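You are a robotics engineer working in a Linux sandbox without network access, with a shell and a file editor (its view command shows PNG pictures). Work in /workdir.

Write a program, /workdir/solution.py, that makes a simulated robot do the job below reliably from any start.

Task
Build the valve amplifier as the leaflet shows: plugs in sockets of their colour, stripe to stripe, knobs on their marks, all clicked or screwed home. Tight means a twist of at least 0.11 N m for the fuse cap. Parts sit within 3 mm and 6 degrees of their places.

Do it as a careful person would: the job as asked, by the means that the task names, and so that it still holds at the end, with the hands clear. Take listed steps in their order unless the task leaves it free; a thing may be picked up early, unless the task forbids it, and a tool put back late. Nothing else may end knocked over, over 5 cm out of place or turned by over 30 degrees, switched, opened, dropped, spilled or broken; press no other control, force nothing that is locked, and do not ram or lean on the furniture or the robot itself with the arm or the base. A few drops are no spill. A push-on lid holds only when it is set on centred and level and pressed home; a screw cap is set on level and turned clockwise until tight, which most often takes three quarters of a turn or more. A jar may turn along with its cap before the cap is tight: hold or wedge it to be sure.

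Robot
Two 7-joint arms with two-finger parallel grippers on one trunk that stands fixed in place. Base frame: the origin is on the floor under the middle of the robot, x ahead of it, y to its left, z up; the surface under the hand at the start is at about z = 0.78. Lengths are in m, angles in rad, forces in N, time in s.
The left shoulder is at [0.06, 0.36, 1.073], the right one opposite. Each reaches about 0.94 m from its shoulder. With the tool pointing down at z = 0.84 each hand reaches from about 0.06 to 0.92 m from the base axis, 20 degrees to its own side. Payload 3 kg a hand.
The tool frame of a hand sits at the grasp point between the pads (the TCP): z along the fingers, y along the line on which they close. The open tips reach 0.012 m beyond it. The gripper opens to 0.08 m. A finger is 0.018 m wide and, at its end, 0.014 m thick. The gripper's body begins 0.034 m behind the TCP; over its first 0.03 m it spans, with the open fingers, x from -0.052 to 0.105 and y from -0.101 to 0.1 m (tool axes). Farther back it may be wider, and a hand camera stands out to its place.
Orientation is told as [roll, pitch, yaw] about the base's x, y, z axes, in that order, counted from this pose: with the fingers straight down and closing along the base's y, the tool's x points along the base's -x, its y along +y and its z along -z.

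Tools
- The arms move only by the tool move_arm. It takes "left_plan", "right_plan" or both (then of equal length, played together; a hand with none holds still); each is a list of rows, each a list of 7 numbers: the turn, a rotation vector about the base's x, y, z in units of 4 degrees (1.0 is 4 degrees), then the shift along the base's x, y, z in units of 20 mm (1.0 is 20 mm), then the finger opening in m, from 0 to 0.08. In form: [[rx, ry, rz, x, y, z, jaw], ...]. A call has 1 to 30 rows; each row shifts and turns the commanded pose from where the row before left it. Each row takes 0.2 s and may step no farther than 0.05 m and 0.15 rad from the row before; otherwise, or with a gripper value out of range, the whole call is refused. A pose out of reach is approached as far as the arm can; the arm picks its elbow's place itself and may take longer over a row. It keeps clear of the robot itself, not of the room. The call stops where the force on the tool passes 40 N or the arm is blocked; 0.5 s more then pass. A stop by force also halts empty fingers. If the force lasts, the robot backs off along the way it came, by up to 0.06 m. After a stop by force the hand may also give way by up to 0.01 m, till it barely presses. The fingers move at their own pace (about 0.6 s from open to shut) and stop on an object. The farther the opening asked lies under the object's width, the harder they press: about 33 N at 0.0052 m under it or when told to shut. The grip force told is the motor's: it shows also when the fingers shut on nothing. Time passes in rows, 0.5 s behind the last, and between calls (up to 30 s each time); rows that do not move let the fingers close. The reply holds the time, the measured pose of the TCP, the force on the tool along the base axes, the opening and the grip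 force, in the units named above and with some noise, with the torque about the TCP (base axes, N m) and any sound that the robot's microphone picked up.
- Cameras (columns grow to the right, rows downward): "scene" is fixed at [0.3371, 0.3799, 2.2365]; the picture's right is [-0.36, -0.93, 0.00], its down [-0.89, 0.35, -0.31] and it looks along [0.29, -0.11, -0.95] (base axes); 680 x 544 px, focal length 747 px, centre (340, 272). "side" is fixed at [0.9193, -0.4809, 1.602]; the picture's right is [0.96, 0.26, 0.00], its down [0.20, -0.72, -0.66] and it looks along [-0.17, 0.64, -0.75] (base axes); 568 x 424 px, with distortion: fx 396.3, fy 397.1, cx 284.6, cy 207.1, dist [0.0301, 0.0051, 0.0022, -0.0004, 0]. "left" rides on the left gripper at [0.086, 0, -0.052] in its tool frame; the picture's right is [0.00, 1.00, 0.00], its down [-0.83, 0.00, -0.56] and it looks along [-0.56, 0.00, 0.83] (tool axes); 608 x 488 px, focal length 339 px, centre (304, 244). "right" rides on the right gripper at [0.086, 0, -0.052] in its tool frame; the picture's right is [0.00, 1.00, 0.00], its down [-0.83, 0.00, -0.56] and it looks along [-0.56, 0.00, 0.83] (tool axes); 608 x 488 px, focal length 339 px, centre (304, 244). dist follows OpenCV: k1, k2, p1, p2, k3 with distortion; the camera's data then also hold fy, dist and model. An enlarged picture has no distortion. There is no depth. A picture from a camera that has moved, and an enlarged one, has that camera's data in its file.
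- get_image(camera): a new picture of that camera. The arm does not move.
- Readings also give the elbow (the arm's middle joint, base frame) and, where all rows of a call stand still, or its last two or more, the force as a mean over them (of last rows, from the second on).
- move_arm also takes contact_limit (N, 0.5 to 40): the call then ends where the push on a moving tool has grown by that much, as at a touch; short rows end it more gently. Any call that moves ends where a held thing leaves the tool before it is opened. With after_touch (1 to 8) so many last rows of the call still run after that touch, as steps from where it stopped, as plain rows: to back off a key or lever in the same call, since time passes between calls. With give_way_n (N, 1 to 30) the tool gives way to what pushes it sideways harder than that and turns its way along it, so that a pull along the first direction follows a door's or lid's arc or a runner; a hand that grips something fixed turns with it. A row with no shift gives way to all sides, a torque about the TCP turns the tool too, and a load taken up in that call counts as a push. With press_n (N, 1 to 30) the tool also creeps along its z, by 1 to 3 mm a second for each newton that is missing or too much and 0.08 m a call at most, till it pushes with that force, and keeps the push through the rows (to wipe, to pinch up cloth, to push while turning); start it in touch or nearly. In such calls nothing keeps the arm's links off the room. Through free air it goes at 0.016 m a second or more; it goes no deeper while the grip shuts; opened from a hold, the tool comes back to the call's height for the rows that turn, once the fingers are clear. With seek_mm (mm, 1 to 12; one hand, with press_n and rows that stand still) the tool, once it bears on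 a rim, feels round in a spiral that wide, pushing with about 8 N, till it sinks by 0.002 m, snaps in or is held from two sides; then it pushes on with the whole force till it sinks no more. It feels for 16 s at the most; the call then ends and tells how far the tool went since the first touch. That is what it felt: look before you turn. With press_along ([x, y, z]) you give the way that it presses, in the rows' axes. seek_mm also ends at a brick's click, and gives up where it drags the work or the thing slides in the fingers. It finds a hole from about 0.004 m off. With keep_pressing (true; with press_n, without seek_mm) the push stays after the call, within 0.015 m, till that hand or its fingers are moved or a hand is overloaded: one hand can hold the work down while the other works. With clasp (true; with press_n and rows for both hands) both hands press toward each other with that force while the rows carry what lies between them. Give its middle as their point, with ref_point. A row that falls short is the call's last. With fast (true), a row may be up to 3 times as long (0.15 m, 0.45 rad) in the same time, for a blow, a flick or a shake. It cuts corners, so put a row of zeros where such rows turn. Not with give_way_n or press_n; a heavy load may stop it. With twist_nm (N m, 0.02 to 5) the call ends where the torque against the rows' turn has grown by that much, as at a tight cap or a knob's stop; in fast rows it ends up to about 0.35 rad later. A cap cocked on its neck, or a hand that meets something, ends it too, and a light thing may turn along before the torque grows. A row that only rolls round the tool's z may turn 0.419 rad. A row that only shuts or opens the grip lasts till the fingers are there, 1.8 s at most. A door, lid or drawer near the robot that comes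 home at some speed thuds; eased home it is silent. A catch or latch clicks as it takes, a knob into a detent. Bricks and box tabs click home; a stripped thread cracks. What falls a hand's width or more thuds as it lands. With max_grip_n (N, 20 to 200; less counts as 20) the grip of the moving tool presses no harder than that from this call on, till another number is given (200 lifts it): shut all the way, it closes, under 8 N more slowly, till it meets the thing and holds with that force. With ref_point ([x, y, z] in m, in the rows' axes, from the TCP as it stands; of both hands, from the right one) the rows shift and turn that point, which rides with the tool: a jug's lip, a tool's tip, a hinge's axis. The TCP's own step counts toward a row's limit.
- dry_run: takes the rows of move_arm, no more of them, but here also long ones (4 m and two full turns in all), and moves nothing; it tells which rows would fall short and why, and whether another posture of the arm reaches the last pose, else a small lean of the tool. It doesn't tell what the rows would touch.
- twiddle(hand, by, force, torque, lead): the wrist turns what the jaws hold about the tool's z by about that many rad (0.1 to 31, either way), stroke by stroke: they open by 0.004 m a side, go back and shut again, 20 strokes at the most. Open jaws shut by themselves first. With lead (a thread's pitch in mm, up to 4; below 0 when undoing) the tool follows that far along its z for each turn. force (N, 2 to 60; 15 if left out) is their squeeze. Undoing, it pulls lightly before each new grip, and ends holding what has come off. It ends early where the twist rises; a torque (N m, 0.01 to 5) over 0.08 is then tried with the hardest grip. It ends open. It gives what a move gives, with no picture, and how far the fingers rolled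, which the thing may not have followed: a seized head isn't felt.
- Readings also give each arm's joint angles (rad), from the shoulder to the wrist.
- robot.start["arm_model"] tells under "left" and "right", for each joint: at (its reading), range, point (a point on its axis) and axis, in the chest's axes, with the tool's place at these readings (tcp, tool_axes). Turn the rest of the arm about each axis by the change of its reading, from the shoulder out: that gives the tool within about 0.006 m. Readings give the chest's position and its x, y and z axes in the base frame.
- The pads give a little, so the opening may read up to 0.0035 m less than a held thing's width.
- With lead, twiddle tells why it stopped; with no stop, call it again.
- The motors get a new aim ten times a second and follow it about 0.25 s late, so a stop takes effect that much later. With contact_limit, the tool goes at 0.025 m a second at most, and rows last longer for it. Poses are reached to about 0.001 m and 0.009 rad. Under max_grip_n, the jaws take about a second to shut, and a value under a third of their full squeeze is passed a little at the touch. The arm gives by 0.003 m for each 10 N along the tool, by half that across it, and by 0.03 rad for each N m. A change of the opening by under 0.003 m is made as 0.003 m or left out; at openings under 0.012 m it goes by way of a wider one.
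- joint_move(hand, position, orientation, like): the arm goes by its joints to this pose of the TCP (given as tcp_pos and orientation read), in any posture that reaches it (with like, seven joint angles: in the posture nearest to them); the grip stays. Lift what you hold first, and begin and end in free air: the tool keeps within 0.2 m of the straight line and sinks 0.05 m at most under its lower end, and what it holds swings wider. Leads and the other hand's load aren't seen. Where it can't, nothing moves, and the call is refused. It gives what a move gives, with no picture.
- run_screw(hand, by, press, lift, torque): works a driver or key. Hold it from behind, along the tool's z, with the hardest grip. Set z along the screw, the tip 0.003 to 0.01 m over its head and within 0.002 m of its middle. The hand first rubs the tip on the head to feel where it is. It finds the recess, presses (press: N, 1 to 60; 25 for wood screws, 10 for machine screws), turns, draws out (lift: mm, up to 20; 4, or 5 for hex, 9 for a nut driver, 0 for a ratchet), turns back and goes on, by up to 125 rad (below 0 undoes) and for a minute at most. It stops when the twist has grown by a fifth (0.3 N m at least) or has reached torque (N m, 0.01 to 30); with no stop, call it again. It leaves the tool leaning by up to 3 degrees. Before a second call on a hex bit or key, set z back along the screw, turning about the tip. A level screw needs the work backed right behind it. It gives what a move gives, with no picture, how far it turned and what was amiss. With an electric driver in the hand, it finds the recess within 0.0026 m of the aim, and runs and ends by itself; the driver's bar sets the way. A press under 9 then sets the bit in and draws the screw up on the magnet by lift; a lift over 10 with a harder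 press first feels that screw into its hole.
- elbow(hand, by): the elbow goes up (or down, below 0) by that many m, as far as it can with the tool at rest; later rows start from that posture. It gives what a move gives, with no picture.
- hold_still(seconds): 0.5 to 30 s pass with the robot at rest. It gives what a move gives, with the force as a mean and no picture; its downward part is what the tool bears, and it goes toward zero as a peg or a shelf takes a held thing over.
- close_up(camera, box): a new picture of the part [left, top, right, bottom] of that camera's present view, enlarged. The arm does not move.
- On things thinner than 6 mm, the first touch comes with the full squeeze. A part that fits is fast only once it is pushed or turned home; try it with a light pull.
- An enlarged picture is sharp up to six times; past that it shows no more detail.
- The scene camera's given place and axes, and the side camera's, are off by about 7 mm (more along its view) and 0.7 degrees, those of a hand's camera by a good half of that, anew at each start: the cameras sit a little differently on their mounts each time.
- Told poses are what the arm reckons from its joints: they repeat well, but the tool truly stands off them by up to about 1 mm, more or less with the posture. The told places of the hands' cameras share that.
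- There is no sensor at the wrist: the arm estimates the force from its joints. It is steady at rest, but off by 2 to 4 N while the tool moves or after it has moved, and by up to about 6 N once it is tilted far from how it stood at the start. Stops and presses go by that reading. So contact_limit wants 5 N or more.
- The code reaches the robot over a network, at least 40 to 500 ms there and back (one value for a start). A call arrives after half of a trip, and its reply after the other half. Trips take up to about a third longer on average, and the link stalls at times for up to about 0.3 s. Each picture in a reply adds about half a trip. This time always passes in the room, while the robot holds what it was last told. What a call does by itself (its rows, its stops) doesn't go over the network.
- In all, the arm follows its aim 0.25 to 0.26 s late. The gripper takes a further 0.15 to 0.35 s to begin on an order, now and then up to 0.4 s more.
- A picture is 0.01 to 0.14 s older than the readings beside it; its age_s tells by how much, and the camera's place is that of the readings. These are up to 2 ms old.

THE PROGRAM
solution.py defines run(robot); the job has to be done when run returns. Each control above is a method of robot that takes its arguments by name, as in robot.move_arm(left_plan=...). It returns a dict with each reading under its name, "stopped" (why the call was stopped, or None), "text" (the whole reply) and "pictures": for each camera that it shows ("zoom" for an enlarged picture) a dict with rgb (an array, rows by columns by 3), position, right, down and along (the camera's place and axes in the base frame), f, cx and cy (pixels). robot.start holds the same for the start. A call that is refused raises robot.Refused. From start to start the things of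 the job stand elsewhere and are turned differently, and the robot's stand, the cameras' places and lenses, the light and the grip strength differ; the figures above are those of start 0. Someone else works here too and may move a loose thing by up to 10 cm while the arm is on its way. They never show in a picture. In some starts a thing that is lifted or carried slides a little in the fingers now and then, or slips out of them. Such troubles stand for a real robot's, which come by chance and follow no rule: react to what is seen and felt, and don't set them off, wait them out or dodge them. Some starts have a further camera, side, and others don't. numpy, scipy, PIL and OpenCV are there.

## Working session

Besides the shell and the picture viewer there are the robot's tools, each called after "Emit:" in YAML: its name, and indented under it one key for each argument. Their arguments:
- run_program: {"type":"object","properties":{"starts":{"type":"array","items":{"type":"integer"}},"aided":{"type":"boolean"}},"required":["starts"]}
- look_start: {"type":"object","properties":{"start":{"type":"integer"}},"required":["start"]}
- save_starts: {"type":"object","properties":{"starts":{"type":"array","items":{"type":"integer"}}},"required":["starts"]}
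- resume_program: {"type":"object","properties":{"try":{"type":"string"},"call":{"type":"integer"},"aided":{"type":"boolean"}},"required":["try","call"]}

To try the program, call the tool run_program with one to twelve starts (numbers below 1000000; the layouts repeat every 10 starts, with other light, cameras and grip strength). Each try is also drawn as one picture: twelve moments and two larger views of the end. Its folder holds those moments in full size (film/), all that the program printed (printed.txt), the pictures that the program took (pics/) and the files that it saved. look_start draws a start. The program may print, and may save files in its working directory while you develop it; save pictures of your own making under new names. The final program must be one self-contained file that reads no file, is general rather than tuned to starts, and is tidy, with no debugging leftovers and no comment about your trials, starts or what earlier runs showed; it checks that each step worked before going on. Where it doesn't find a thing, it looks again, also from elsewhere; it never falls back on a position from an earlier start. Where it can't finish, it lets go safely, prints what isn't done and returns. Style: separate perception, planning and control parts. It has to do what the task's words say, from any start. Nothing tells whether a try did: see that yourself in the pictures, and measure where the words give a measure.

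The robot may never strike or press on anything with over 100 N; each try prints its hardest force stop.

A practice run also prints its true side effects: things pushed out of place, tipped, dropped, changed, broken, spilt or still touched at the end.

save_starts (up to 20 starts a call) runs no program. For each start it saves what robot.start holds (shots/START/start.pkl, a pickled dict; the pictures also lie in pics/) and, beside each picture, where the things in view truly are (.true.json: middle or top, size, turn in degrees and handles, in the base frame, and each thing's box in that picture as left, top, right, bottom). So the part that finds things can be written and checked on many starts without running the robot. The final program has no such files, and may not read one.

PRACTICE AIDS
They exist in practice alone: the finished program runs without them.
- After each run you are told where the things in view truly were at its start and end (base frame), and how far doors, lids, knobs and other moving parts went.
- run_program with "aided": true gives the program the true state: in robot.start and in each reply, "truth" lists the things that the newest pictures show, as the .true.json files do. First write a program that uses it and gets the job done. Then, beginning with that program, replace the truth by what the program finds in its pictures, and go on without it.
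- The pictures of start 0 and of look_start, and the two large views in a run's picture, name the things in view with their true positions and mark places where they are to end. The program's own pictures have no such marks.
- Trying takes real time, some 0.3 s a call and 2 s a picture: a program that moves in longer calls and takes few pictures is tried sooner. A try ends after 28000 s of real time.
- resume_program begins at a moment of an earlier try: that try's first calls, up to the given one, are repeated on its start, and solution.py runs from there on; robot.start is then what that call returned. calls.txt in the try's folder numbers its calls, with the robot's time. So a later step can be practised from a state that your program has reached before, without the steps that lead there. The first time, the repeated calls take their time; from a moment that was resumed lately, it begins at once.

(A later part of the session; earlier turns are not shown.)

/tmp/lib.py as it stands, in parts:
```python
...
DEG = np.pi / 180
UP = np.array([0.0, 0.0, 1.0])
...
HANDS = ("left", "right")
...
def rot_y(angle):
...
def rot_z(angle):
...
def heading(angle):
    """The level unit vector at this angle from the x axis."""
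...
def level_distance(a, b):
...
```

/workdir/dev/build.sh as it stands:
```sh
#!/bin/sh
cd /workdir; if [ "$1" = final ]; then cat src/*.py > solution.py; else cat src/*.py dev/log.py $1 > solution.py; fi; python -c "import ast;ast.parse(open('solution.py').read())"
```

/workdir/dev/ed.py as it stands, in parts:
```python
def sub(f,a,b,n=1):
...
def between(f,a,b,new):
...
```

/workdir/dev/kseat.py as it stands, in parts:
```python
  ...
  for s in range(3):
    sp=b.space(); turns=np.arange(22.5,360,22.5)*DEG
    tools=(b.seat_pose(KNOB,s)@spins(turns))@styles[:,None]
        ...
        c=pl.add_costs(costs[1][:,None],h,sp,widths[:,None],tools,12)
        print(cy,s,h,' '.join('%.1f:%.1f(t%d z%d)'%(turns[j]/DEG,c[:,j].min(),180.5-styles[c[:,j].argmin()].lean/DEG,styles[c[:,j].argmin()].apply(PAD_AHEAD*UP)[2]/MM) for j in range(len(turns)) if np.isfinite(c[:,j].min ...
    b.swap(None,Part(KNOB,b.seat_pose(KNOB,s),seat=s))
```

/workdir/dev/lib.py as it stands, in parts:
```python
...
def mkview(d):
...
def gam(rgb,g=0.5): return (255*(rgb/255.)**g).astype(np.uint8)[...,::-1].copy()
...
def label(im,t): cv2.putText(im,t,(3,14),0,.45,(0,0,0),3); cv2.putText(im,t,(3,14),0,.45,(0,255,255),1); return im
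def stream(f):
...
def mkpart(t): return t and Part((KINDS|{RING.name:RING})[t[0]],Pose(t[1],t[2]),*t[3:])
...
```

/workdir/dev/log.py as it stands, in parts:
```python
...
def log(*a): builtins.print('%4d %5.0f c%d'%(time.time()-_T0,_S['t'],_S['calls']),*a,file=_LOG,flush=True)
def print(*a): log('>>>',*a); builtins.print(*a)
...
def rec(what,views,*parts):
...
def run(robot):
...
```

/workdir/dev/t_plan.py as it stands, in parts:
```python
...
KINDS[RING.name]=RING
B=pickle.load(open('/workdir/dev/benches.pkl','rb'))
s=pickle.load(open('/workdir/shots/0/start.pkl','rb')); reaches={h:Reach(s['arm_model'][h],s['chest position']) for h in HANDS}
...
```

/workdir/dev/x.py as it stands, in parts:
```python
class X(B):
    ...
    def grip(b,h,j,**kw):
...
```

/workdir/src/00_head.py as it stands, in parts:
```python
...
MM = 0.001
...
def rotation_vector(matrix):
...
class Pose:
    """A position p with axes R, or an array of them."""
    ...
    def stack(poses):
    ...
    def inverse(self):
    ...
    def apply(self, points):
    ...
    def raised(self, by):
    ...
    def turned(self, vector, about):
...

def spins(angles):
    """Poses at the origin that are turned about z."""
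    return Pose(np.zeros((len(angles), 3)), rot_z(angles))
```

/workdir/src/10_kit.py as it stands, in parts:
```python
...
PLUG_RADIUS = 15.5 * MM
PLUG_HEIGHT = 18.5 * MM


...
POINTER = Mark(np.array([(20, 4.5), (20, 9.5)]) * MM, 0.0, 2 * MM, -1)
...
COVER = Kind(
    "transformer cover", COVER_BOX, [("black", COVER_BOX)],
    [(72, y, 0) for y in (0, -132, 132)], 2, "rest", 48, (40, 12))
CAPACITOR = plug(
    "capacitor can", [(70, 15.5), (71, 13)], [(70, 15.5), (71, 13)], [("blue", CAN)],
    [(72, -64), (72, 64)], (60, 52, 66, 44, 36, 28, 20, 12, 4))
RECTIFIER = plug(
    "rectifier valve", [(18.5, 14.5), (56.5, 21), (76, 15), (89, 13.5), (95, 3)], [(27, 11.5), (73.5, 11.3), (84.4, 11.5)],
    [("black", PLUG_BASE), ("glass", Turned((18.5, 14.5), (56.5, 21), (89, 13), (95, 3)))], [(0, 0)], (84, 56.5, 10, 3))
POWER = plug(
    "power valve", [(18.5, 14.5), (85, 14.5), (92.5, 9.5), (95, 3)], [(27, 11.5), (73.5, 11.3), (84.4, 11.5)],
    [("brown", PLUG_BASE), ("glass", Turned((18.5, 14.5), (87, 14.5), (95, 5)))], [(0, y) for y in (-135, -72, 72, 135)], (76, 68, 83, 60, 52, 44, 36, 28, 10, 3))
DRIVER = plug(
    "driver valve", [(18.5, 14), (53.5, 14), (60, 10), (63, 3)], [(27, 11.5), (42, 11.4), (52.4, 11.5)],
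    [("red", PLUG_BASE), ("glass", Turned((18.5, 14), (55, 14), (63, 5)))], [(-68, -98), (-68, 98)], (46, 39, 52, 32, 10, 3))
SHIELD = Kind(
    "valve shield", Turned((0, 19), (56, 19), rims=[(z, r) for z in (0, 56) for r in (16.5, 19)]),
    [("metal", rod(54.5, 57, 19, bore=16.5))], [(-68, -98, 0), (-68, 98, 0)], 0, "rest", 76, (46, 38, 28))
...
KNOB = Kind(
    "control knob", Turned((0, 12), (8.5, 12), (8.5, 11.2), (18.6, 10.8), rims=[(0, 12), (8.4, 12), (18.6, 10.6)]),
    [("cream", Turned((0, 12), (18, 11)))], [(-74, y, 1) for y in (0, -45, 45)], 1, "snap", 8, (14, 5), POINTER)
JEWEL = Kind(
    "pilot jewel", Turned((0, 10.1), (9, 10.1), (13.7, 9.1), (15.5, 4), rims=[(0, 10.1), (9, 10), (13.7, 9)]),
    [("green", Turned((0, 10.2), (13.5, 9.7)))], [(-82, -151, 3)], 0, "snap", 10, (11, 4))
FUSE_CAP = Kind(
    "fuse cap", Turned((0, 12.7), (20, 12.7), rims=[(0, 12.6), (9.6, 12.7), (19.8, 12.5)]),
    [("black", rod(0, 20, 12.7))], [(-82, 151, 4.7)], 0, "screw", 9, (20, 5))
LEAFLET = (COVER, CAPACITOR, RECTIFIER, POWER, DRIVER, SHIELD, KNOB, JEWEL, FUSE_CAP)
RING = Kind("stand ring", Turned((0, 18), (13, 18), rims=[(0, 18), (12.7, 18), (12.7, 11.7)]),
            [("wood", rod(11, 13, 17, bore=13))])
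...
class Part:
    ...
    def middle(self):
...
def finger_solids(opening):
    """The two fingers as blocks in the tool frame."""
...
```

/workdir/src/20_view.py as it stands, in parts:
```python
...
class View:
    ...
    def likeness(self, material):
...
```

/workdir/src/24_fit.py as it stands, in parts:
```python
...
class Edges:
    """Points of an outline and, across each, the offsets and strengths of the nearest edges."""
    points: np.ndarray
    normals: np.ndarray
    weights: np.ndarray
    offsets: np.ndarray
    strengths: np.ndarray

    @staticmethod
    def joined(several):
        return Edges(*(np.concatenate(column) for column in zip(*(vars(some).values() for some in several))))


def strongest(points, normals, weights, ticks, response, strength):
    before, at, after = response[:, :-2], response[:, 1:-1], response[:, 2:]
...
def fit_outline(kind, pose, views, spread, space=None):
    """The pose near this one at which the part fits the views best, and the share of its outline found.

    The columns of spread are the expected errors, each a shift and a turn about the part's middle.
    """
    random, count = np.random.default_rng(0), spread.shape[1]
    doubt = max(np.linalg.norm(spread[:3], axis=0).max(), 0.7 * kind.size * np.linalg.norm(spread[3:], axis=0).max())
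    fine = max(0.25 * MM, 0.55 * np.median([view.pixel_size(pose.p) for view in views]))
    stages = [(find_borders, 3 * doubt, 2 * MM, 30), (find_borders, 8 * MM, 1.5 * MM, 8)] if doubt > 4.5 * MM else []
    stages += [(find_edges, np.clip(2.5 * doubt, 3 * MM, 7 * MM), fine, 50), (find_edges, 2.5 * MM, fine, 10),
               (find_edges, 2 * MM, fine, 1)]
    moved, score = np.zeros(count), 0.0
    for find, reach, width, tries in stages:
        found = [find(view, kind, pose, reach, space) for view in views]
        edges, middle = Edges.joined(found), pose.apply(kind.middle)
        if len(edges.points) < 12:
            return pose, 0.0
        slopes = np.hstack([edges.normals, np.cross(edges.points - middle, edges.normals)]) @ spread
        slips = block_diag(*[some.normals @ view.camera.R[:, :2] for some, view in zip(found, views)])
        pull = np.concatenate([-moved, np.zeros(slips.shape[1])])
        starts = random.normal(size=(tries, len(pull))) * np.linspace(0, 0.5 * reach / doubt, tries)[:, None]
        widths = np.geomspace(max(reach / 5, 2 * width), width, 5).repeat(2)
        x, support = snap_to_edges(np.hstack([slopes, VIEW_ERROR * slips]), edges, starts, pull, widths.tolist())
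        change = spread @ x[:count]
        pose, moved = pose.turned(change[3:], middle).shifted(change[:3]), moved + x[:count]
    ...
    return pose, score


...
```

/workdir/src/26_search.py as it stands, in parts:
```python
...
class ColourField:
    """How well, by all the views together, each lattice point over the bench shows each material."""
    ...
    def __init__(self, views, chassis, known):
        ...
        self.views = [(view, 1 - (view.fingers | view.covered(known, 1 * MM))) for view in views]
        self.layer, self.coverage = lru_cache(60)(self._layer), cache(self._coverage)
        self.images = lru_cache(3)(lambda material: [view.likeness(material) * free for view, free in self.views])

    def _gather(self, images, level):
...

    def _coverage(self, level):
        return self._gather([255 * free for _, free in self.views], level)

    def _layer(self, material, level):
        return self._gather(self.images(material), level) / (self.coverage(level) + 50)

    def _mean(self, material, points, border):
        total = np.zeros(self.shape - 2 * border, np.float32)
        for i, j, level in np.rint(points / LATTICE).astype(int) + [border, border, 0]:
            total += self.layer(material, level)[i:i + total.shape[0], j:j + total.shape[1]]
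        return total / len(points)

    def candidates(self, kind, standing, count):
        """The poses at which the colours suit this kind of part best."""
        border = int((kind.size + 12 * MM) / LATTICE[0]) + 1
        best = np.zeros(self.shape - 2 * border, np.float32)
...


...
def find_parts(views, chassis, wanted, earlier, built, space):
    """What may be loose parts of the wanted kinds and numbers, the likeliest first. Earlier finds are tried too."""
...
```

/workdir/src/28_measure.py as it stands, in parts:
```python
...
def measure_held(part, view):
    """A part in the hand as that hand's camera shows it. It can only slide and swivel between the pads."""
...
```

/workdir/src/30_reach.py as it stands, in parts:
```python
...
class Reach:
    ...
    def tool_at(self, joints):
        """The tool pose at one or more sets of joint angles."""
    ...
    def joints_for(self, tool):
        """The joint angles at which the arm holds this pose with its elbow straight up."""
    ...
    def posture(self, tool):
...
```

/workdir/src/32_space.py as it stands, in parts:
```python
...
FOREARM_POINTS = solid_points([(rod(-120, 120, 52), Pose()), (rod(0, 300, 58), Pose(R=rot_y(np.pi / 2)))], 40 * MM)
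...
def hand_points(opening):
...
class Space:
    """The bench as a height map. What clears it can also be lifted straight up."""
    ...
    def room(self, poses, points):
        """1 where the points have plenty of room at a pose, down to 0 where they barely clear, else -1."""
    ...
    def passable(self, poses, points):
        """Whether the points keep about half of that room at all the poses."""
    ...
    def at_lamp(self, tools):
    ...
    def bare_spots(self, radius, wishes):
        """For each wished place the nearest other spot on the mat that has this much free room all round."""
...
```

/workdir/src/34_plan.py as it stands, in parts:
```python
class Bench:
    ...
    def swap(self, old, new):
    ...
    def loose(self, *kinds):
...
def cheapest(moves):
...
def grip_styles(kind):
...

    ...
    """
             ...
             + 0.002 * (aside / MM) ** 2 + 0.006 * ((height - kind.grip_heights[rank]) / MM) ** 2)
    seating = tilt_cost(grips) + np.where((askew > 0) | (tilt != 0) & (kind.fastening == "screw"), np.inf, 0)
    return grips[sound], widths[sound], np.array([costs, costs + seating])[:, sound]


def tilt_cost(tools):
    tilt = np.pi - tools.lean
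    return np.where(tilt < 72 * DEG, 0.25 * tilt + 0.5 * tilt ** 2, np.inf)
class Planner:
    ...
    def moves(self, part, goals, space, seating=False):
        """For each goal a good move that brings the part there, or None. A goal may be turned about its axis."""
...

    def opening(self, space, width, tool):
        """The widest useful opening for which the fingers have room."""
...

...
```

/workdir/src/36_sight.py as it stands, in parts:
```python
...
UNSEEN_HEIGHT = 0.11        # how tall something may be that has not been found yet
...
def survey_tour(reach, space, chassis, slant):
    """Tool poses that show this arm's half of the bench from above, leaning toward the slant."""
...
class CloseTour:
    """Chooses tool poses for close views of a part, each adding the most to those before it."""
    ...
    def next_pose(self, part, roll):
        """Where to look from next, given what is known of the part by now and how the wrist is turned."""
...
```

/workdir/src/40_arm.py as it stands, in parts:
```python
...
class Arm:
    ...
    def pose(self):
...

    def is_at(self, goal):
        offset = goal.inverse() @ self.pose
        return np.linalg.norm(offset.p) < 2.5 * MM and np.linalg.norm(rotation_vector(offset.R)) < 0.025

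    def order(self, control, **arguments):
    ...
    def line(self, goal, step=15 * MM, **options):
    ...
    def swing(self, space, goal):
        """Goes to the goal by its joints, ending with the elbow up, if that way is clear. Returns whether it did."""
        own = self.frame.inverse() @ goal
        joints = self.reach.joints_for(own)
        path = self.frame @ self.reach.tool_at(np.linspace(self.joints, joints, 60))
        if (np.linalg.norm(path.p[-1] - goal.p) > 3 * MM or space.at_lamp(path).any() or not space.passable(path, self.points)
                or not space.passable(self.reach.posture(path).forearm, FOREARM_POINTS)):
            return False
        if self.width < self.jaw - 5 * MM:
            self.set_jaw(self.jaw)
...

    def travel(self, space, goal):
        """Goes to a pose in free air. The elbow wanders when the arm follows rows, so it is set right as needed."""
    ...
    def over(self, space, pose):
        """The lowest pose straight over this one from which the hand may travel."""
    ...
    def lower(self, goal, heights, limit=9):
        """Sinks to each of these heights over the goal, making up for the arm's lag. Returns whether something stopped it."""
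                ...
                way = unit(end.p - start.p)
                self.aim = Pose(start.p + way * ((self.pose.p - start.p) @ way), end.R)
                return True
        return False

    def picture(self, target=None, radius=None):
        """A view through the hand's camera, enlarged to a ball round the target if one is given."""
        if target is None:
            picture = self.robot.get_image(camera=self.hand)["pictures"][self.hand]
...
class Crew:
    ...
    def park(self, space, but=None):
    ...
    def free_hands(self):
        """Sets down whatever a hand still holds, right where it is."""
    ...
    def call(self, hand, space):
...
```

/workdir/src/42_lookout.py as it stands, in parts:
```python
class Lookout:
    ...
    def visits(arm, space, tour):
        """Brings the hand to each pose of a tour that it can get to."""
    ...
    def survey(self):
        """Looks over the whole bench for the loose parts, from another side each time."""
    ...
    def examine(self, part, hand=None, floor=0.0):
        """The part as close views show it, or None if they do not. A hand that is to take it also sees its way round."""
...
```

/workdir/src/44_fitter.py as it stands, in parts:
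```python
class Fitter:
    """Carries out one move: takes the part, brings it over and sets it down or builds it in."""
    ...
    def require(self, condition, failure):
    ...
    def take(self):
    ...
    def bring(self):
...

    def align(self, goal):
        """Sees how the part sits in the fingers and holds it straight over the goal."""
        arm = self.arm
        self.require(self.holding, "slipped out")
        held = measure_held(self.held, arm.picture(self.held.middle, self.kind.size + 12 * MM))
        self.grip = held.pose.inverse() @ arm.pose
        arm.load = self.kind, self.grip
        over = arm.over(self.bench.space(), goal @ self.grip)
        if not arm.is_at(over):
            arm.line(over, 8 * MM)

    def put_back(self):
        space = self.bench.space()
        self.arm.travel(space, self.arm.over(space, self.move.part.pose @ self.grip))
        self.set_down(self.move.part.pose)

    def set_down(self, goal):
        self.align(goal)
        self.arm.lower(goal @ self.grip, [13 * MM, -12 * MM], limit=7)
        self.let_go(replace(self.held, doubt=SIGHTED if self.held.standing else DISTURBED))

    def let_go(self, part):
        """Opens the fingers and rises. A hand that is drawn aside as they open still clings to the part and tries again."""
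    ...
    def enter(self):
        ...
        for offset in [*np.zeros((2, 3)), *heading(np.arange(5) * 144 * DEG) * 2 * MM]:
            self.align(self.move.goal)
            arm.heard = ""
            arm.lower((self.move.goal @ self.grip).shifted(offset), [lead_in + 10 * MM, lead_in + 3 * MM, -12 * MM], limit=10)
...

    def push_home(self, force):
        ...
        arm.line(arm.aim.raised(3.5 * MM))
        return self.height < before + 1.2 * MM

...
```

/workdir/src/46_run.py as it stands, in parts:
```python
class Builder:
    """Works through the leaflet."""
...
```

View /tmp/m.png

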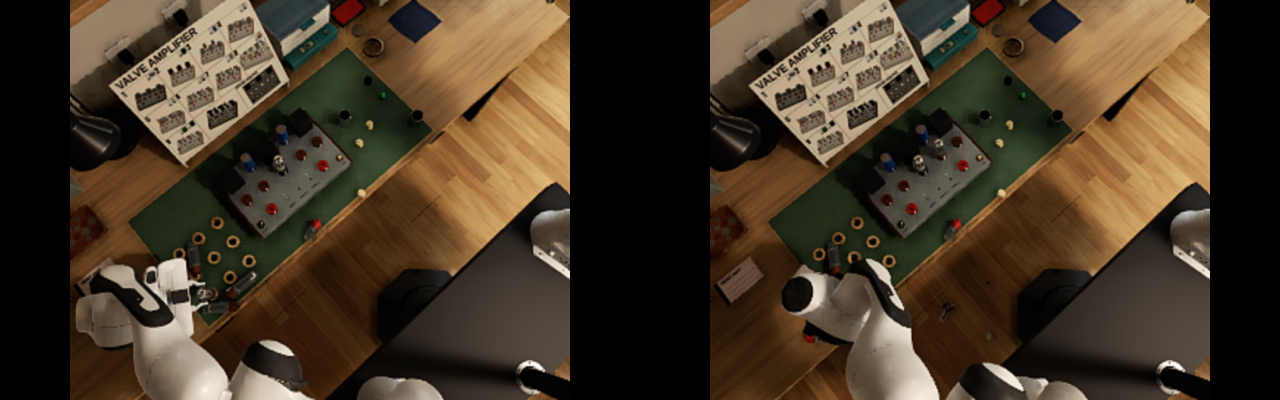

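```bash
cd /workdir/dev && cat > /tmp/e.py <<'EOF'
import sys; sys.path.insert(0,'/workdir/dev')
from ed import *
# joint moves
sub('40_arm.py','''        """Goes to the goal by its joints, ending with the elbow up, if that way is clear. Returns whether it did."""
        own = self.frame.inverse() @ goal
        joints = self.reach.joints_for(own)
        path = self.frame @ self.reach.tool_at(np.linspace(self.joints, joints, 60))
        if (np.linalg.norm(path.p[-1] - goal.p) > 3 * MM or space.at_lamp(path).any() or not space.passable(path, self.points)
                or not space.passable(self.reach.posture(path).forearm, FOREARM_POINTS)):
            return False
''','''        """Goes to the goal by its joints, ending elbow up, if that way is short and clear. Returns whether it did."""
        own = self.frame.inverse() @ goal
        joints = self.reach.joints_for(own)
        path = self.frame @ self.reach.tool_at(np.linspace(self.joints, joints, 60))
        if np.linalg.norm(path.p[-1] - goal.p) > 3 * MM or not may_swing(self.reach, space, path, self.points):
            return False
''')
open('/workdir/src/32_space.py','a').write('''def may_swing(reach, space, path, points):
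    """Whether a move by the joints is safe. The longer it is, the farther it may stray from the path foreseen."""
    length = np.linalg.norm(np.diff(path.p, axis=0), axis=1).sum()
    chord = Pose(np.linspace(path.p[0], path.p[-1], len(path)), path.R)
    sag = 0.1 * length * np.sin(np.linspace(0, np.pi, len(path)))
    ways = Pose.stack([path.raised(-sag), chord.raised(-sag)])
    return (length < 0.45 and not space.at_lamp(path).any() and space.passable(ways, points)
            and space.passable(reach.posture(ways).forearm, FOREARM_POINTS))


''')
# aim after a stop
sub('40_arm.py','''                self.aim = Pose(start.p + way * ((self.pose.p - start.p) @ way), end.R)
                return True
        return False
''','''                self.aim = Pose(start.p + way * ((self.pose.p - start.p) @ way), end.R)
                self.retake_aim()
                return True
            if not self.is_at(end, 1.5):
                return True
        return False
''')
sub('40_arm.py','''    def is_at(self, goal):
        offset = goal.inverse() @ self.pose
        return np.linalg.norm(offset.p) < 2.5 * MM and np.linalg.norm(rotation_vector(offset.R)) < 0.025
''','''    def is_at(self, goal, leeway=1.0):
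        return close_by(goal, self.pose, leeway)

    def retake_aim(self):
        """Where nothing pushes the hand and it still is not at its aim, the robot has let go of that aim."""
        if not self.is_at(self.aim):
            self.aim = self.pose
''')
sub('00_head.py','''def spins(angles):''','''def close_by(a, b, leeway=1.0):
    offset = a.inverse() @ b
    return max(np.linalg.norm(offset.p) / (2.5 * MM), np.linalg.norm(rotation_vector(offset.R)) / 0.025) < leeway


def spins(angles):''')
between('44_fitter.py','    def align(self, goal):','    def put_back','''    def align(self, goal):
        """Sees how the part sits in the fingers and holds it straight over the goal, if the hand has room for that."""
        arm, space = self.arm, self.bench.space()
        self.require(self.holding, "slipped out")
        arm.retake_aim()
        held = measure_held(self.held, arm.picture(self.held.middle, self.kind.size + 12 * MM))
        self.grip = held.pose.inverse() @ arm.pose
        arm.load = self.kind, self.grip
        tool = goal @ self.grip
        if not close_by(tool, goal @ self.move.grip) and not self.planner.has_room(space, self.move.width, tool):
            return False
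        if not arm.is_at(arm.over(space, tool)):
            arm.line(arm.over(space, tool), 8 * MM)
        return True

''')
sub('44_fitter.py','''        self.align(goal)
        self.arm.lower(goal @ self.grip, [13 * MM, -12 * MM], limit=7)
''','''        straight = self.align(goal)
        tool = goal @ self.grip
        if not straight:
            tool = tool.turned(rotation_vector(goal.R @ self.move.grip.R @ tool.R.T), goal.p)
        self.arm.lower(tool, [13 * MM, -12 * MM], limit=7)
''')
sub('44_fitter.py','''        self.arm.travel(space, self.arm.over(space, self.move.part.pose @ self.grip))''','''        self.arm.travel(space, self.arm.over(space, self.move.part.pose @ self.move.grip))''')
sub('44_fitter.py','''            self.align(self.move.goal)
''','''            self.require(self.align(self.move.goal), "has turned in the fingers")
''')
sub('44_fitter.py','''        return self.height < before + 1.2 * MM''','''        return self.height < min(before + 1.2 * MM, 3 * MM)''')
sub('34_plan.py','''    def opening(self, space, width, tool):''','''    @staticmethod
    def has_room(space, width, tool):
        return space.room(Pose.stack([tool]), hand_points(width))[0] > 0

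    @staticmethod
    def opening(space, width, tool):''')
# knob grips
sub('34_plan.py','''    seating = tilt_cost(grips) + np.where((askew > 0) | (tilt != 0) & (kind.fastening == "screw"), np.inf, 0)
''','''    seating = tilt_cost(grips) + np.where((askew > 0) | (tilt != 0) & (kind.fastening == "screw"), np.inf, 0)
    if kind is KNOB:        # the flats of its skirt would turn it, so it is built in with the pads above them
        lowest = grips.apply(finger_solids(0)[0][0].hull)[..., 2].min(axis=1)
        grips = grips.raised(np.maximum(KNOB_SKIRT + 1 * MM - lowest, 0) * (rank == 0))
        seating += np.where(rank == 0, 0, np.inf)
''')
sub('10_kit.py','"snap", 8, (14, 5), POINTER)','"snap", 8, (15, 12, 5), POINTER)')
sub('10_kit.py','PLUG_HEIGHT = 18.5 * MM\n','KNOB_SKIRT = 9 * MM\n')
# held fit
sub('24_fit.py','''        if len(edges.points) < 12:
            return pose, 0.0
''','''        if len(edges.points) < 12:
            score = 0.0
            continue
''')
EOF
python /tmp/e.py; grep -n PLUG_HEIGHT ../src/*; sed -i 's/np.arange(22.5,360,22.5)/np.arange(0,360,10)/; s/for j in range(len(turns)) if np.isfinite(c\[:,j\].min())/for j in np.argsort(c.min(0))[:4] if np.isfinite(c[:,j].min())/; s/z%d)/z%d x%d)/; s/apply(PAD_AHEAD\*UP)\[2\]\/MM)/apply(PAD_AHEAD*UP)[2]\/MM,styles[c[:,j].argmin()].apply(PAD_AHEAD*UP)[0]\/MM)/' kseat.py; python kseat.py; cat t_all.py
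```

```text
0.14 0 left 190.0:4.4(t60 z22 x8)
0.14 0 right 180.0:1.4(t50 z22 x0) 0.0:1.9(t45 z22 x0) 170.0:3.4(t65 z21 x4) 190.0:4.0(t65 z21 x4)
0.14 1 left 330.0:0.9(t10 z20 x0) 180.0:3.2(t50 z22 x1) 190.0:4.6(t65 z21 x6)
0.14 1 right 330.0:0.7(t10 z20 x0) 140.0:0.8(t30 z21 x0) 150.0:1.0(t25 z21 x0) 340.0:1.1(t20 z21 x0)
0.14 2 left 30.0:0.8(t10 z20 x0) 220.0:0.8(t30 z21 x0) 40.0:1.1(t25 z21 x0) 210.0:1.4(t25 z21 x0)
0.14 2 right 30.0:0.8(t15 z20 x0) 20.0:1.1(t20 z21 x0) 210.0:1.4(t25 z21 x0) 200.0:1.4(t25 z21 x1)
0.29 0 left 
0.29 0 right 0.0:2.2(t50 z22 x0) 180.0:2.2(t50 z22 x0) 190.0:3.7(t65 z21 x4) 10.0:4.0(t60 z22 x-8)
0.29 1 left 330.0:1.1(t10 z20 x0) 130.0:1.8(t45 z22 x0) 310.0:1.8(t45 z22 x0)
0.29 1 right 170.0:2.0(t40 z22 x1) 350.0:2.0(t40 z22 x-1) 180.0:2.4(t55 z22 x4) 0.0:2.4(t50 z22 x-1)
0.29 2 left 30.0:1.1(t10 z20 x0) 40.0:1.3(t30 z21 x0) 220.0:1.3(t30 z21 x0) 230.0:1.6(t45 z22 x0)
0.29 2 right 30.0:4.0(t50 z22 x-5) 210.0:4.0(t50 z22 x5)
-0.01 0 left 180.0:1.9(t50 z22 x0) 0.0:2.7(t40 z22 x-1) 190.0:3.8(t65 z21 x4)
-0.01 0 right 180.0:1.9(t50 z22 x0) 0.0:2.8(t40 z22 x-1) 170.0:3.8(t65 z21 x4)
-0.01 1 left 330.0:0.7(t10 z20 x0) 340.0:1.6(t20 z21 x0) 320.0:2.4(t20 z21 x-1) 140.0:2.4(t20 z21 x1)
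-0.01 1 right 330.0:0.7(t10 z20 x0) 140.0:0.8(t30 z21 x0) 150.0:1.0(t25 z21 x0) 320.0:1.1(t25 z21 x0)
-0.01 2 left 30.0:0.7(t10 z20 x0) 220.0:0.8(t30 z21 x0) 210.0:1.0(t25 z21 x0) 20.0:1.1(t20 z21 x0)
-0.01 2 right 30.0:0.7(t10 z20 x0) 20.0:1.7(t20 z21 x0) 40.0:2.5(t20 z21 x-1) 220.0:2.5(t20 z21 x1)
0.04 0 left 180.0:2.1(t50 z22 x0) 190.0:3.9(t65 z21 x4)
0.04 0 right 180.0:1.9(t50 z22 x0) 0.0:2.1(t45 z22 x0) 170.0:3.7(t65 z21 x4)
0.04 1 left 330.0:0.7(t10 z20 x0) 340.0:1.6(t20 z21 x0) 320.0:2.3(t20 z21 x-1) 140.0:2.4(t20 z21 x1)
0.04 1 right 330.0:0.7(t10 z20 x0) 140.0:0.8(t30 z21 x0) 320.0:0.9(t30 z21 x0) 150.0:1.0(t25 z21 x0)
0.04 2 left 30.0:0.7(t10 z20 x0) 220.0:0.8(t30 z21 x0) 40.0:1.0(t30 z21 x0) 210.0:1.0(t25 z21 x0)
0.04 2 right 30.0:0.7(t10 z20 x0) 20.0:1.2(t20 z21 x0) 40.0:1.6(t25 z21 x0) 220.0:1.6(t25 z21 x0)
from lib import *
import re
pat,what=sys.argv[1:3]; name=sys.argv[3] if len(sys.argv)>3 else ''
E=[]
for f in sorted(glob.glob(f'/workdir/runs/{pat}/rec.pkl')):
  for r in stream(f):
    if r['what']==what and name in r['parts'][0][0] and r['views']:
        q=mkpart(r['parts'][0]); old=mkpart(r['parts'][1]); vs=[mkview(d) for d in r['views']]; tag=f.split('/')[-2][9:]+'#%d'%r['n']
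        if what=='confirm':
            if not confirms(vs[0],q,rspace(r,q)): print(tag,q.kind.name,terr(q,r['truth']))
            continue
        if what=='examine':
            sp=rspace(r,q); o=measure(q,vs,sp)
            if o.score<.45:
                w=measure(replace(q,doubt=SIGHTED if q.doubt>SIGHTED else DISTURBED),vs,sp)
                if w.score>1.1*o.score: print(tag,'wider %.2f>%.2f'%(o.score,w.score),terr(w,r['truth'])); o=w
        else: o=measure_held(replace(q,mark_seen=old.mark_seen),vs[0])
        t=terr(o,r['truth']); m=re.search(r'ERR \[(.*?)\] lean (\d+)/(\d+)( yaw (\S+))?',t)
        if m:
            e=[float(x) for x in m[1].split()]+[int(m[2])-int(m[3]),float(m[5] or 0)*(o.marked or o.kind is COVER)]; E.append(e)
            if max(map(abs,e))>2.4: print(tag,q.kind.name[:9],'s%.2f/%.2f m%.2f'%(o.score,old.score,o.mark_seen),t)
if E: E=np.array(E); print(len(E),np.median(E,0),np.median(abs(E-np.median(E,0)),0))
```

```bash
cd /workdir/dev && cat > /tmp/e.py <<'EOF'
import sys; sys.path.insert(0,'/workdir/dev')
from ed import *
sub('10_kit.py','KNOB_SKIRT = 9 * MM\n','KNOB_SKIRT = 9 * MM\n')
sub('34_plan.py','''        seating += np.where(rank == 0, 0, np.inf)
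''','''        seating += np.where(rank == 0, 0, np.inf)
        costs += np.where((rank == 0) & (retreat > 6 * MM), np.inf, 0)
''')
sub('26_search.py','''        self.layer, self.coverage = lru_cache(60)(self._layer), cache(self._coverage)
        self.images = lru_cache(3)(lambda material: [view.likeness(material) * free for view, free in self.views])
''','''        self.coverages, self.images, self.layers = {}, {}, {}
''')
between('26_search.py','    def _coverage(self','    def _mean','''    def _layer(self, material, level):
        if level not in self.coverages:
            self.coverages[level] = self._gather([255 * free for _, free in self.views], level) + 50
        if (material, level) not in self.layers:
            self.layers[material, level] = self._gather(self.images[material], level) / self.coverages[level]
        return self.layers[material, level]

''')
sub('26_search.py','self.layer(material, level)[i','self._layer(material, level)[i')
sub('26_search.py','''        border = int(''','''        self.images = {material: [view.likeness(material) * free for view, free in self.views] for material, _ in kind.looks}
        self.layers = {}
        border = int(''')
EOF
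python /tmp/e.py; python t_all.py 020_start25 held knob; python - <<'EOF'
import sys; sys.path.insert(0,'/workdir/dev')
from lib import *
import resource
for r in stream('/workdir/runs/020_start25/rec.pkl'):
    if r['n'] in (122,126,129):
        q=mkpart(r['parts'][0]); o=measure_held(q,mkview(r['views'][0])); print(o.score,(o.pose.p-q.pose.p)/MM,o.pose.lean/DEG)
    if r['what']=='survey':
        ch=Pose(*r['chassis']); t=time.time(); f=find_parts([mkview(d) for d in r['views']],ch,{k:len(k.seats) for k in LEAFLET}|{RING:9},[],[],Space(ch,[])); print(len(f),time.time()-t,resource.getrusage(0).ru_maxrss//1000)
EOF
cat > drop.py <<'EOF'


def _drops(robot):
    B=Builder(robot); bench=B.bench; L=B.lookout; L.survey()
    rnd=np.random.default_rng(int(abs(bench.chassis.p[1])*1e5))
    deck=[(-35,-100),(-40,40),(-40,130),(-85,-20),(30,35)]; rnd.shuffle(deck)
    todo=[(KNOB,0,140),(KNOB,0,90),(JEWEL,0,rnd.choice([90,140])),(FUSE_CAP,0,rnd.choice([90,140])),(COVER,0,80),(SHIELD,1,rnd.choice([0,60])),(rnd.choice([POWER,RECTIFIER]),1,60),(rnd.choice([DRIVER,CAPACITOR]),1,60)]
    done=[]
    for kind,ondeck,lean in todo:
        try:
            parts=sorted(bench.loose(kind),key=lambda q:not q.standing)
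            for q in parts:
                sp=bench.space(q)
                spots=[bench.chassis@Pose([*np.array(d)*MM,0]) for d in deck] if ondeck else sp.bare_spots(.05,[np.array([.75,q.middle[1],0])]*3)
                goals=[s@Pose(UP*(kind.size+.022),rot_z(y)@rot_y(lean*DEG))@Pose(-kind.middle) for s in spots[:3] for y in np.arange(8)*np.pi/4]
                m=cheapest(B.planner.moves(q,goals,sp))
                if m: break
            else: log('cannot',kind.name); continue
            q=bench.swap(q,L.examine(q,m.hand)); m=cheapest(B.planner.moves(q,goals,bench.space(q)))
            F=Fitter(m,B.crew,B.planner,L); F.take(); F.bring(); F.arm.line(m.goal@m.grip,8*MM)
            g=replace(q,pose=m.goal,seat=9); F.let_go(g); done.append(g); log('DROPPED',kind.name,g.middle,lean)
            if ondeck: deck.sort(key=lambda d:-level_distance(bench.chassis.apply([*np.array(d)*MM,0]),g.middle)); deck.pop()
        except Exception as e: log('failed',kind.name,traceback.format_exc()); B.crew.free_hands()
    B.crew.park(bench.space(floor=.11)); robot.get_image(camera='scene'); log('RESUME HERE')
    for g in done: bench.swap(g,None)
    views=[]; sp=bench.space(floor=UNSEEN_HEIGHT)
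    for hand in HANDS:
        arm=B.crew.call(hand,sp); views+=[arm.picture() for _ in L.visits(arm,sp,survey_tour(arm.reach,sp,bench.chassis,0.35*heading(2.4)))]
    rec('survey',views); B.crew.park(sp); T=robot.get_image(camera='scene')['truth']
    for g in done:
        c=[np.array(t['centre']) for t in T if t['name']==g.kind.name]
        if g.kind in(KNOB,JEWEL,FUSE_CAP): c+=[p.apply(g.kind.middle) for p in ColourField(views,bench.chassis,[]).candidates(g.kind,True,6)]
        c=min(c,key=lambda p:level_distance(p,g.middle)); q=Part(g.kind,Pose(c-g.kind.middle))
        arm=B.crew.call(min(HANDS,key=lambda h:level_distance(B.crew.arms[h].reach.shoulder,c)),sp); tour=CloseTour(arm.reach,sp,bench.space(),q)
        vs=[arm.picture(c,g.kind.size+.02) for _ in L.visits(arm,sp,(tour.next_pose(q,arm.joints[-1]) for _ in range(4)))]
        log('close',g.kind.name,c,rec('examine',vs,q,None))
_run=_drops
EOF
./build.sh dev/drop.py
```

```text
25#148 control k s0.61/0.40 m1.00 ERR [-2.8  2.7  2. ] lean 4/0 yaw 1.1
4 [ 0.    0.5  -0.45  0.5   1.05] [0.5  0.4  0.2  1.   0.05]
62 17.789710760116577 358
61 11.47086215019226 359
48 10.884033918380737 366
40 8.813126802444458 366
0.6590013061632827 [ 5.3681 -0.0221 -0.5997] 1.3298476744914216
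0.67987495717166 [ 5.9778 -0.9929 -2.1596] 1.8396540030908846
0.6974255689947132 [-0.6131 -6.2203 -3.1276] 2.3929882159641287
36 8.39422869682312 369
```

Emit:
run_program:
  starts: [3,7,2]
  aided: true

```text
start 3: the program ran to its end; ended at 632 s after 298 calls; force stops 0; side effects: none; picture: runs/021_start3/film.png
truly, at the start (base frame, m): transformer cover middle [0.868, -0.193, 0.814], turned 154.0 degrees; transformer cover middle [0.887, -0.358, 0.814], turned 69.0 degrees; transformer cover middle [0.847, 0.32, 0.814], turned -85.0 degrees; valve shield middle [0.732, -0.21, 0.816], turned -90.0 degrees; valve shield middle [0.897, -0.286, 0.816], turned -88.0 degrees; power valve middle [0.548, 0.211, 0.803], turned -77.0 degrees; power valve middle [0.803, 0.579, 0.795], turned -119.0 degrees; power valve middle [0.699, 0.518, 0.8], turned 155.0 degrees; power valve middle [0.54, 0.446, 0.802], turned 111.0 degrees; rectifier valve middle [0.752, 0.285, 0.842], turned -72.0 degrees; driver valve middle [0.566, 0.336, 0.803], turned -180.0 degrees; driver valve middle [0.642, 0.454, 0.803], turned -12.0 degrees; capacitor can middle [0.677, 0.285, 0.831], turned -66.0 degrees; capacitor can middle [0.82, 0.391, 0.804], turned 43.0 degrees; control knob middle [0.645, -0.169, 0.797], turned 57.0 degrees; control knob middle [0.657, -0.262, 0.797], turned -130.0 degrees
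truly, at the end (base frame, m): transformer cover middle [0.868, -0.193, 0.814], turned 154.0 degrees; transformer cover middle [0.887, -0.358, 0.814], turned 69.0 degrees; transformer cover middle [0.589, -0.245, 0.817], turned 0.0 degrees; valve shield middle [0.74, -0.063, 0.853], turned -94.0 degrees; valve shield middle [0.897, -0.286, 0.816], turned -88.0 degrees; power valve middle [0.548, 0.211, 0.803], turned -77.0 degrees; power valve middle [0.803, 0.579, 0.795], turned -119.0 degrees; power valve middle [0.699, 0.518, 0.8], turned 155.0 degrees; power valve middle [0.54, 0.446, 0.802], turned 111.0 degrees; rectifier valve middle [0.676, 0.194, 0.855], turned -153.0 degrees; driver valve middle [0.566, 0.336, 0.803], turned -180.0 degrees; driver valve middle [0.642, 0.454, 0.803], turned -12.0 degrees; capacitor can middle [0.685, 0.019, 0.849], turned -25.0 degrees; capacitor can middle [0.82, 0.391, 0.804], turned 43.0 degrees; control knob middle [0.645, -0.169, 0.797], turned 57.0 degrees; control knob middle [0.657, -0.262, 0.797], turned -130.0 degrees

start 7: the program ran to its end; ended at 493 s after 255 calls; force stops 0; side effects: none; picture: runs/021_start7/film.png
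truly, at the start (base frame, m): transformer cover middle [0.928, -0.22, 0.814], turned -171.0 degrees; transformer cover middle [0.8, -0.27, 0.814], turned -85.0 degrees; transformer cover middle [0.951, 0.213, 0.814], turned -14.0 degrees; valve shield middle [0.82, -0.196, 0.816], turned 59.0 degrees; valve shield middle [0.599, -0.356, 0.816], turned -91.0 degrees; power valve middle [0.799, 0.392, 0.803], turned -115.0 degrees; power valve middle [0.641, 0.002, 0.803], turned -22.0 degrees; power valve middle [0.637, 0.485, 0.803], turned 176.0 degrees; power valve middle [0.644, 0.402, 0.814], turned 62.0 degrees; rectifier valve middle [0.802, 0.285, 0.842], turned -72.0 degrees; driver valve middle [0.752, 0.566, 0.795], turned 44.0 degrees; driver valve middle [0.631, 0.214, 0.803], turned -97.0 degrees; capacitor can middle [0.769, 0.301, 0.803], turned 0.0 degrees; capacitor can middle [0.589, 0.376, 0.803], turned -15.0 degrees; control knob middle [0.715, -0.176, 0.797], turned -171.0 degrees; control knob middle [0.707, -0.262, 0.797], turned -130.0 degrees
truly, at the end (base frame, m): transformer cover middle [0.9, -0.29, 0.815], turned 14.0 degrees; transformer cover middle [0.8, -0.27, 0.814], turned -85.0 degrees; transformer cover middle [0.951, 0.213, 0.814], turned -14.0 degrees; valve shield middle [0.82, -0.196, 0.816], turned 59.0 degrees; valve shield middle [0.643, -0.269, 0.816], turned -157.0 degrees; power valve middle [0.799, 0.392, 0.803], turned -115.0 degrees; power valve middle [0.777, 0.081, 0.849], turned 80.0 degrees; power valve middle [0.637, 0.485, 0.803], turned 176.0 degrees; power valve middle [0.644, 0.402, 0.814], turned 62.0 degrees; rectifier valve middle [0.802, 0.285, 0.842], turned -72.0 degrees; driver valve middle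 [0.752, 0.566, 0.795], turned 44.0 degrees; driver valve middle [0.783, -0.061, 0.849], turned 85.0 degrees; capacitor can middle [0.769, 0.301, 0.803], turned 0.0 degrees; capacitor can middle [0.589, 0.376, 0.803], turned -15.0 degrees; control knob middle [0.715, -0.176, 0.797], turned -171.0 degrees; control knob middle [0.707, -0.262, 0.797], turned -130.0 degrees

start 2: the program ran to its end; ended at 596 s after 292 calls; force stops 0; side effects: none; picture: runs/021_start2/film.png
truly, at the start (base frame, m): transformer cover middle [0.922, -0.154, 0.814], turned -40.0 degrees; transformer cover middle [0.567, -0.119, 0.814], turned 152.0 degrees; transformer cover middle [0.895, 0.245, 0.814], turned -62.0 degrees; valve shield middle [0.735, -0.085, 0.816], turned 92.0 degrees; valve shield middle [0.618, -0.3, 0.816], turned -47.0 degrees; power valve middle [0.794, 0.573, 0.803], turned -97.0 degrees; power valve middle [0.588, 0.422, 0.803], turned -110.0 degrees; power valve middle [0.72, 0.452, 0.803], turned -161.0 degrees; power valve middle [0.549, 0.583, 0.803], turned -162.0 degrees; rectifier valve middle [0.752, 0.385, 0.842], turned -72.0 degrees; driver valve middle [0.561, 0.233, 0.803], turned 158.0 degrees; driver valve middle [0.646, 0.623, 0.797], turned 43.0 degrees; capacitor can middle [0.677, 0.385, 0.831], turned -66.0 degrees; capacitor can middle [0.571, 0.32, 0.804], turned -72.0 degrees; control knob middle [0.675, -0.117, 0.797], turned -4.0 degrees; control knob middle [0.657, -0.162, 0.797], turned -130.0 degrees
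truly, at the end (base frame, m): transformer cover middle [0.834, -0.131, 0.817], turned 44.0 degrees; transformer cover middle [0.567, -0.119, 0.814], turned 152.0 degrees; transformer cover middle [0.895, 0.245, 0.814], turned -62.0 degrees; valve shield middle [0.735, -0.085, 0.816], turned 92.0 degrees; valve shield middle [0.694, 0.179, 0.862], turned 174.0 degrees; power valve middle [0.794, 0.573, 0.803], turned -97.0 degrees; power valve middle [0.588, 0.422, 0.803], turned -110.0 degrees; power valve middle [0.72, 0.452, 0.803], turned -161.0 degrees; power valve middle [0.549, 0.583, 0.803], turned -162.0 degrees; rectifier valve middle [0.7, 0.058, 0.853], turned -7.0 degrees; driver valve middle [0.662, 0.126, 0.849], turned 86.0 degrees; driver valve middle [0.646, 0.623, 0.797], turned 43.0 degrees; capacitor can middle [0.677, 0.385, 0.831], turned -66.0 degrees; capacitor can middle [0.571, 0.32, 0.804], turned -72.0 degrees; control knob middle [0.75, -0.184, 0.799], turned -179.0 degrees; control knob middle [0.657, -0.162, 0.797], turned -130.0 degrees
```

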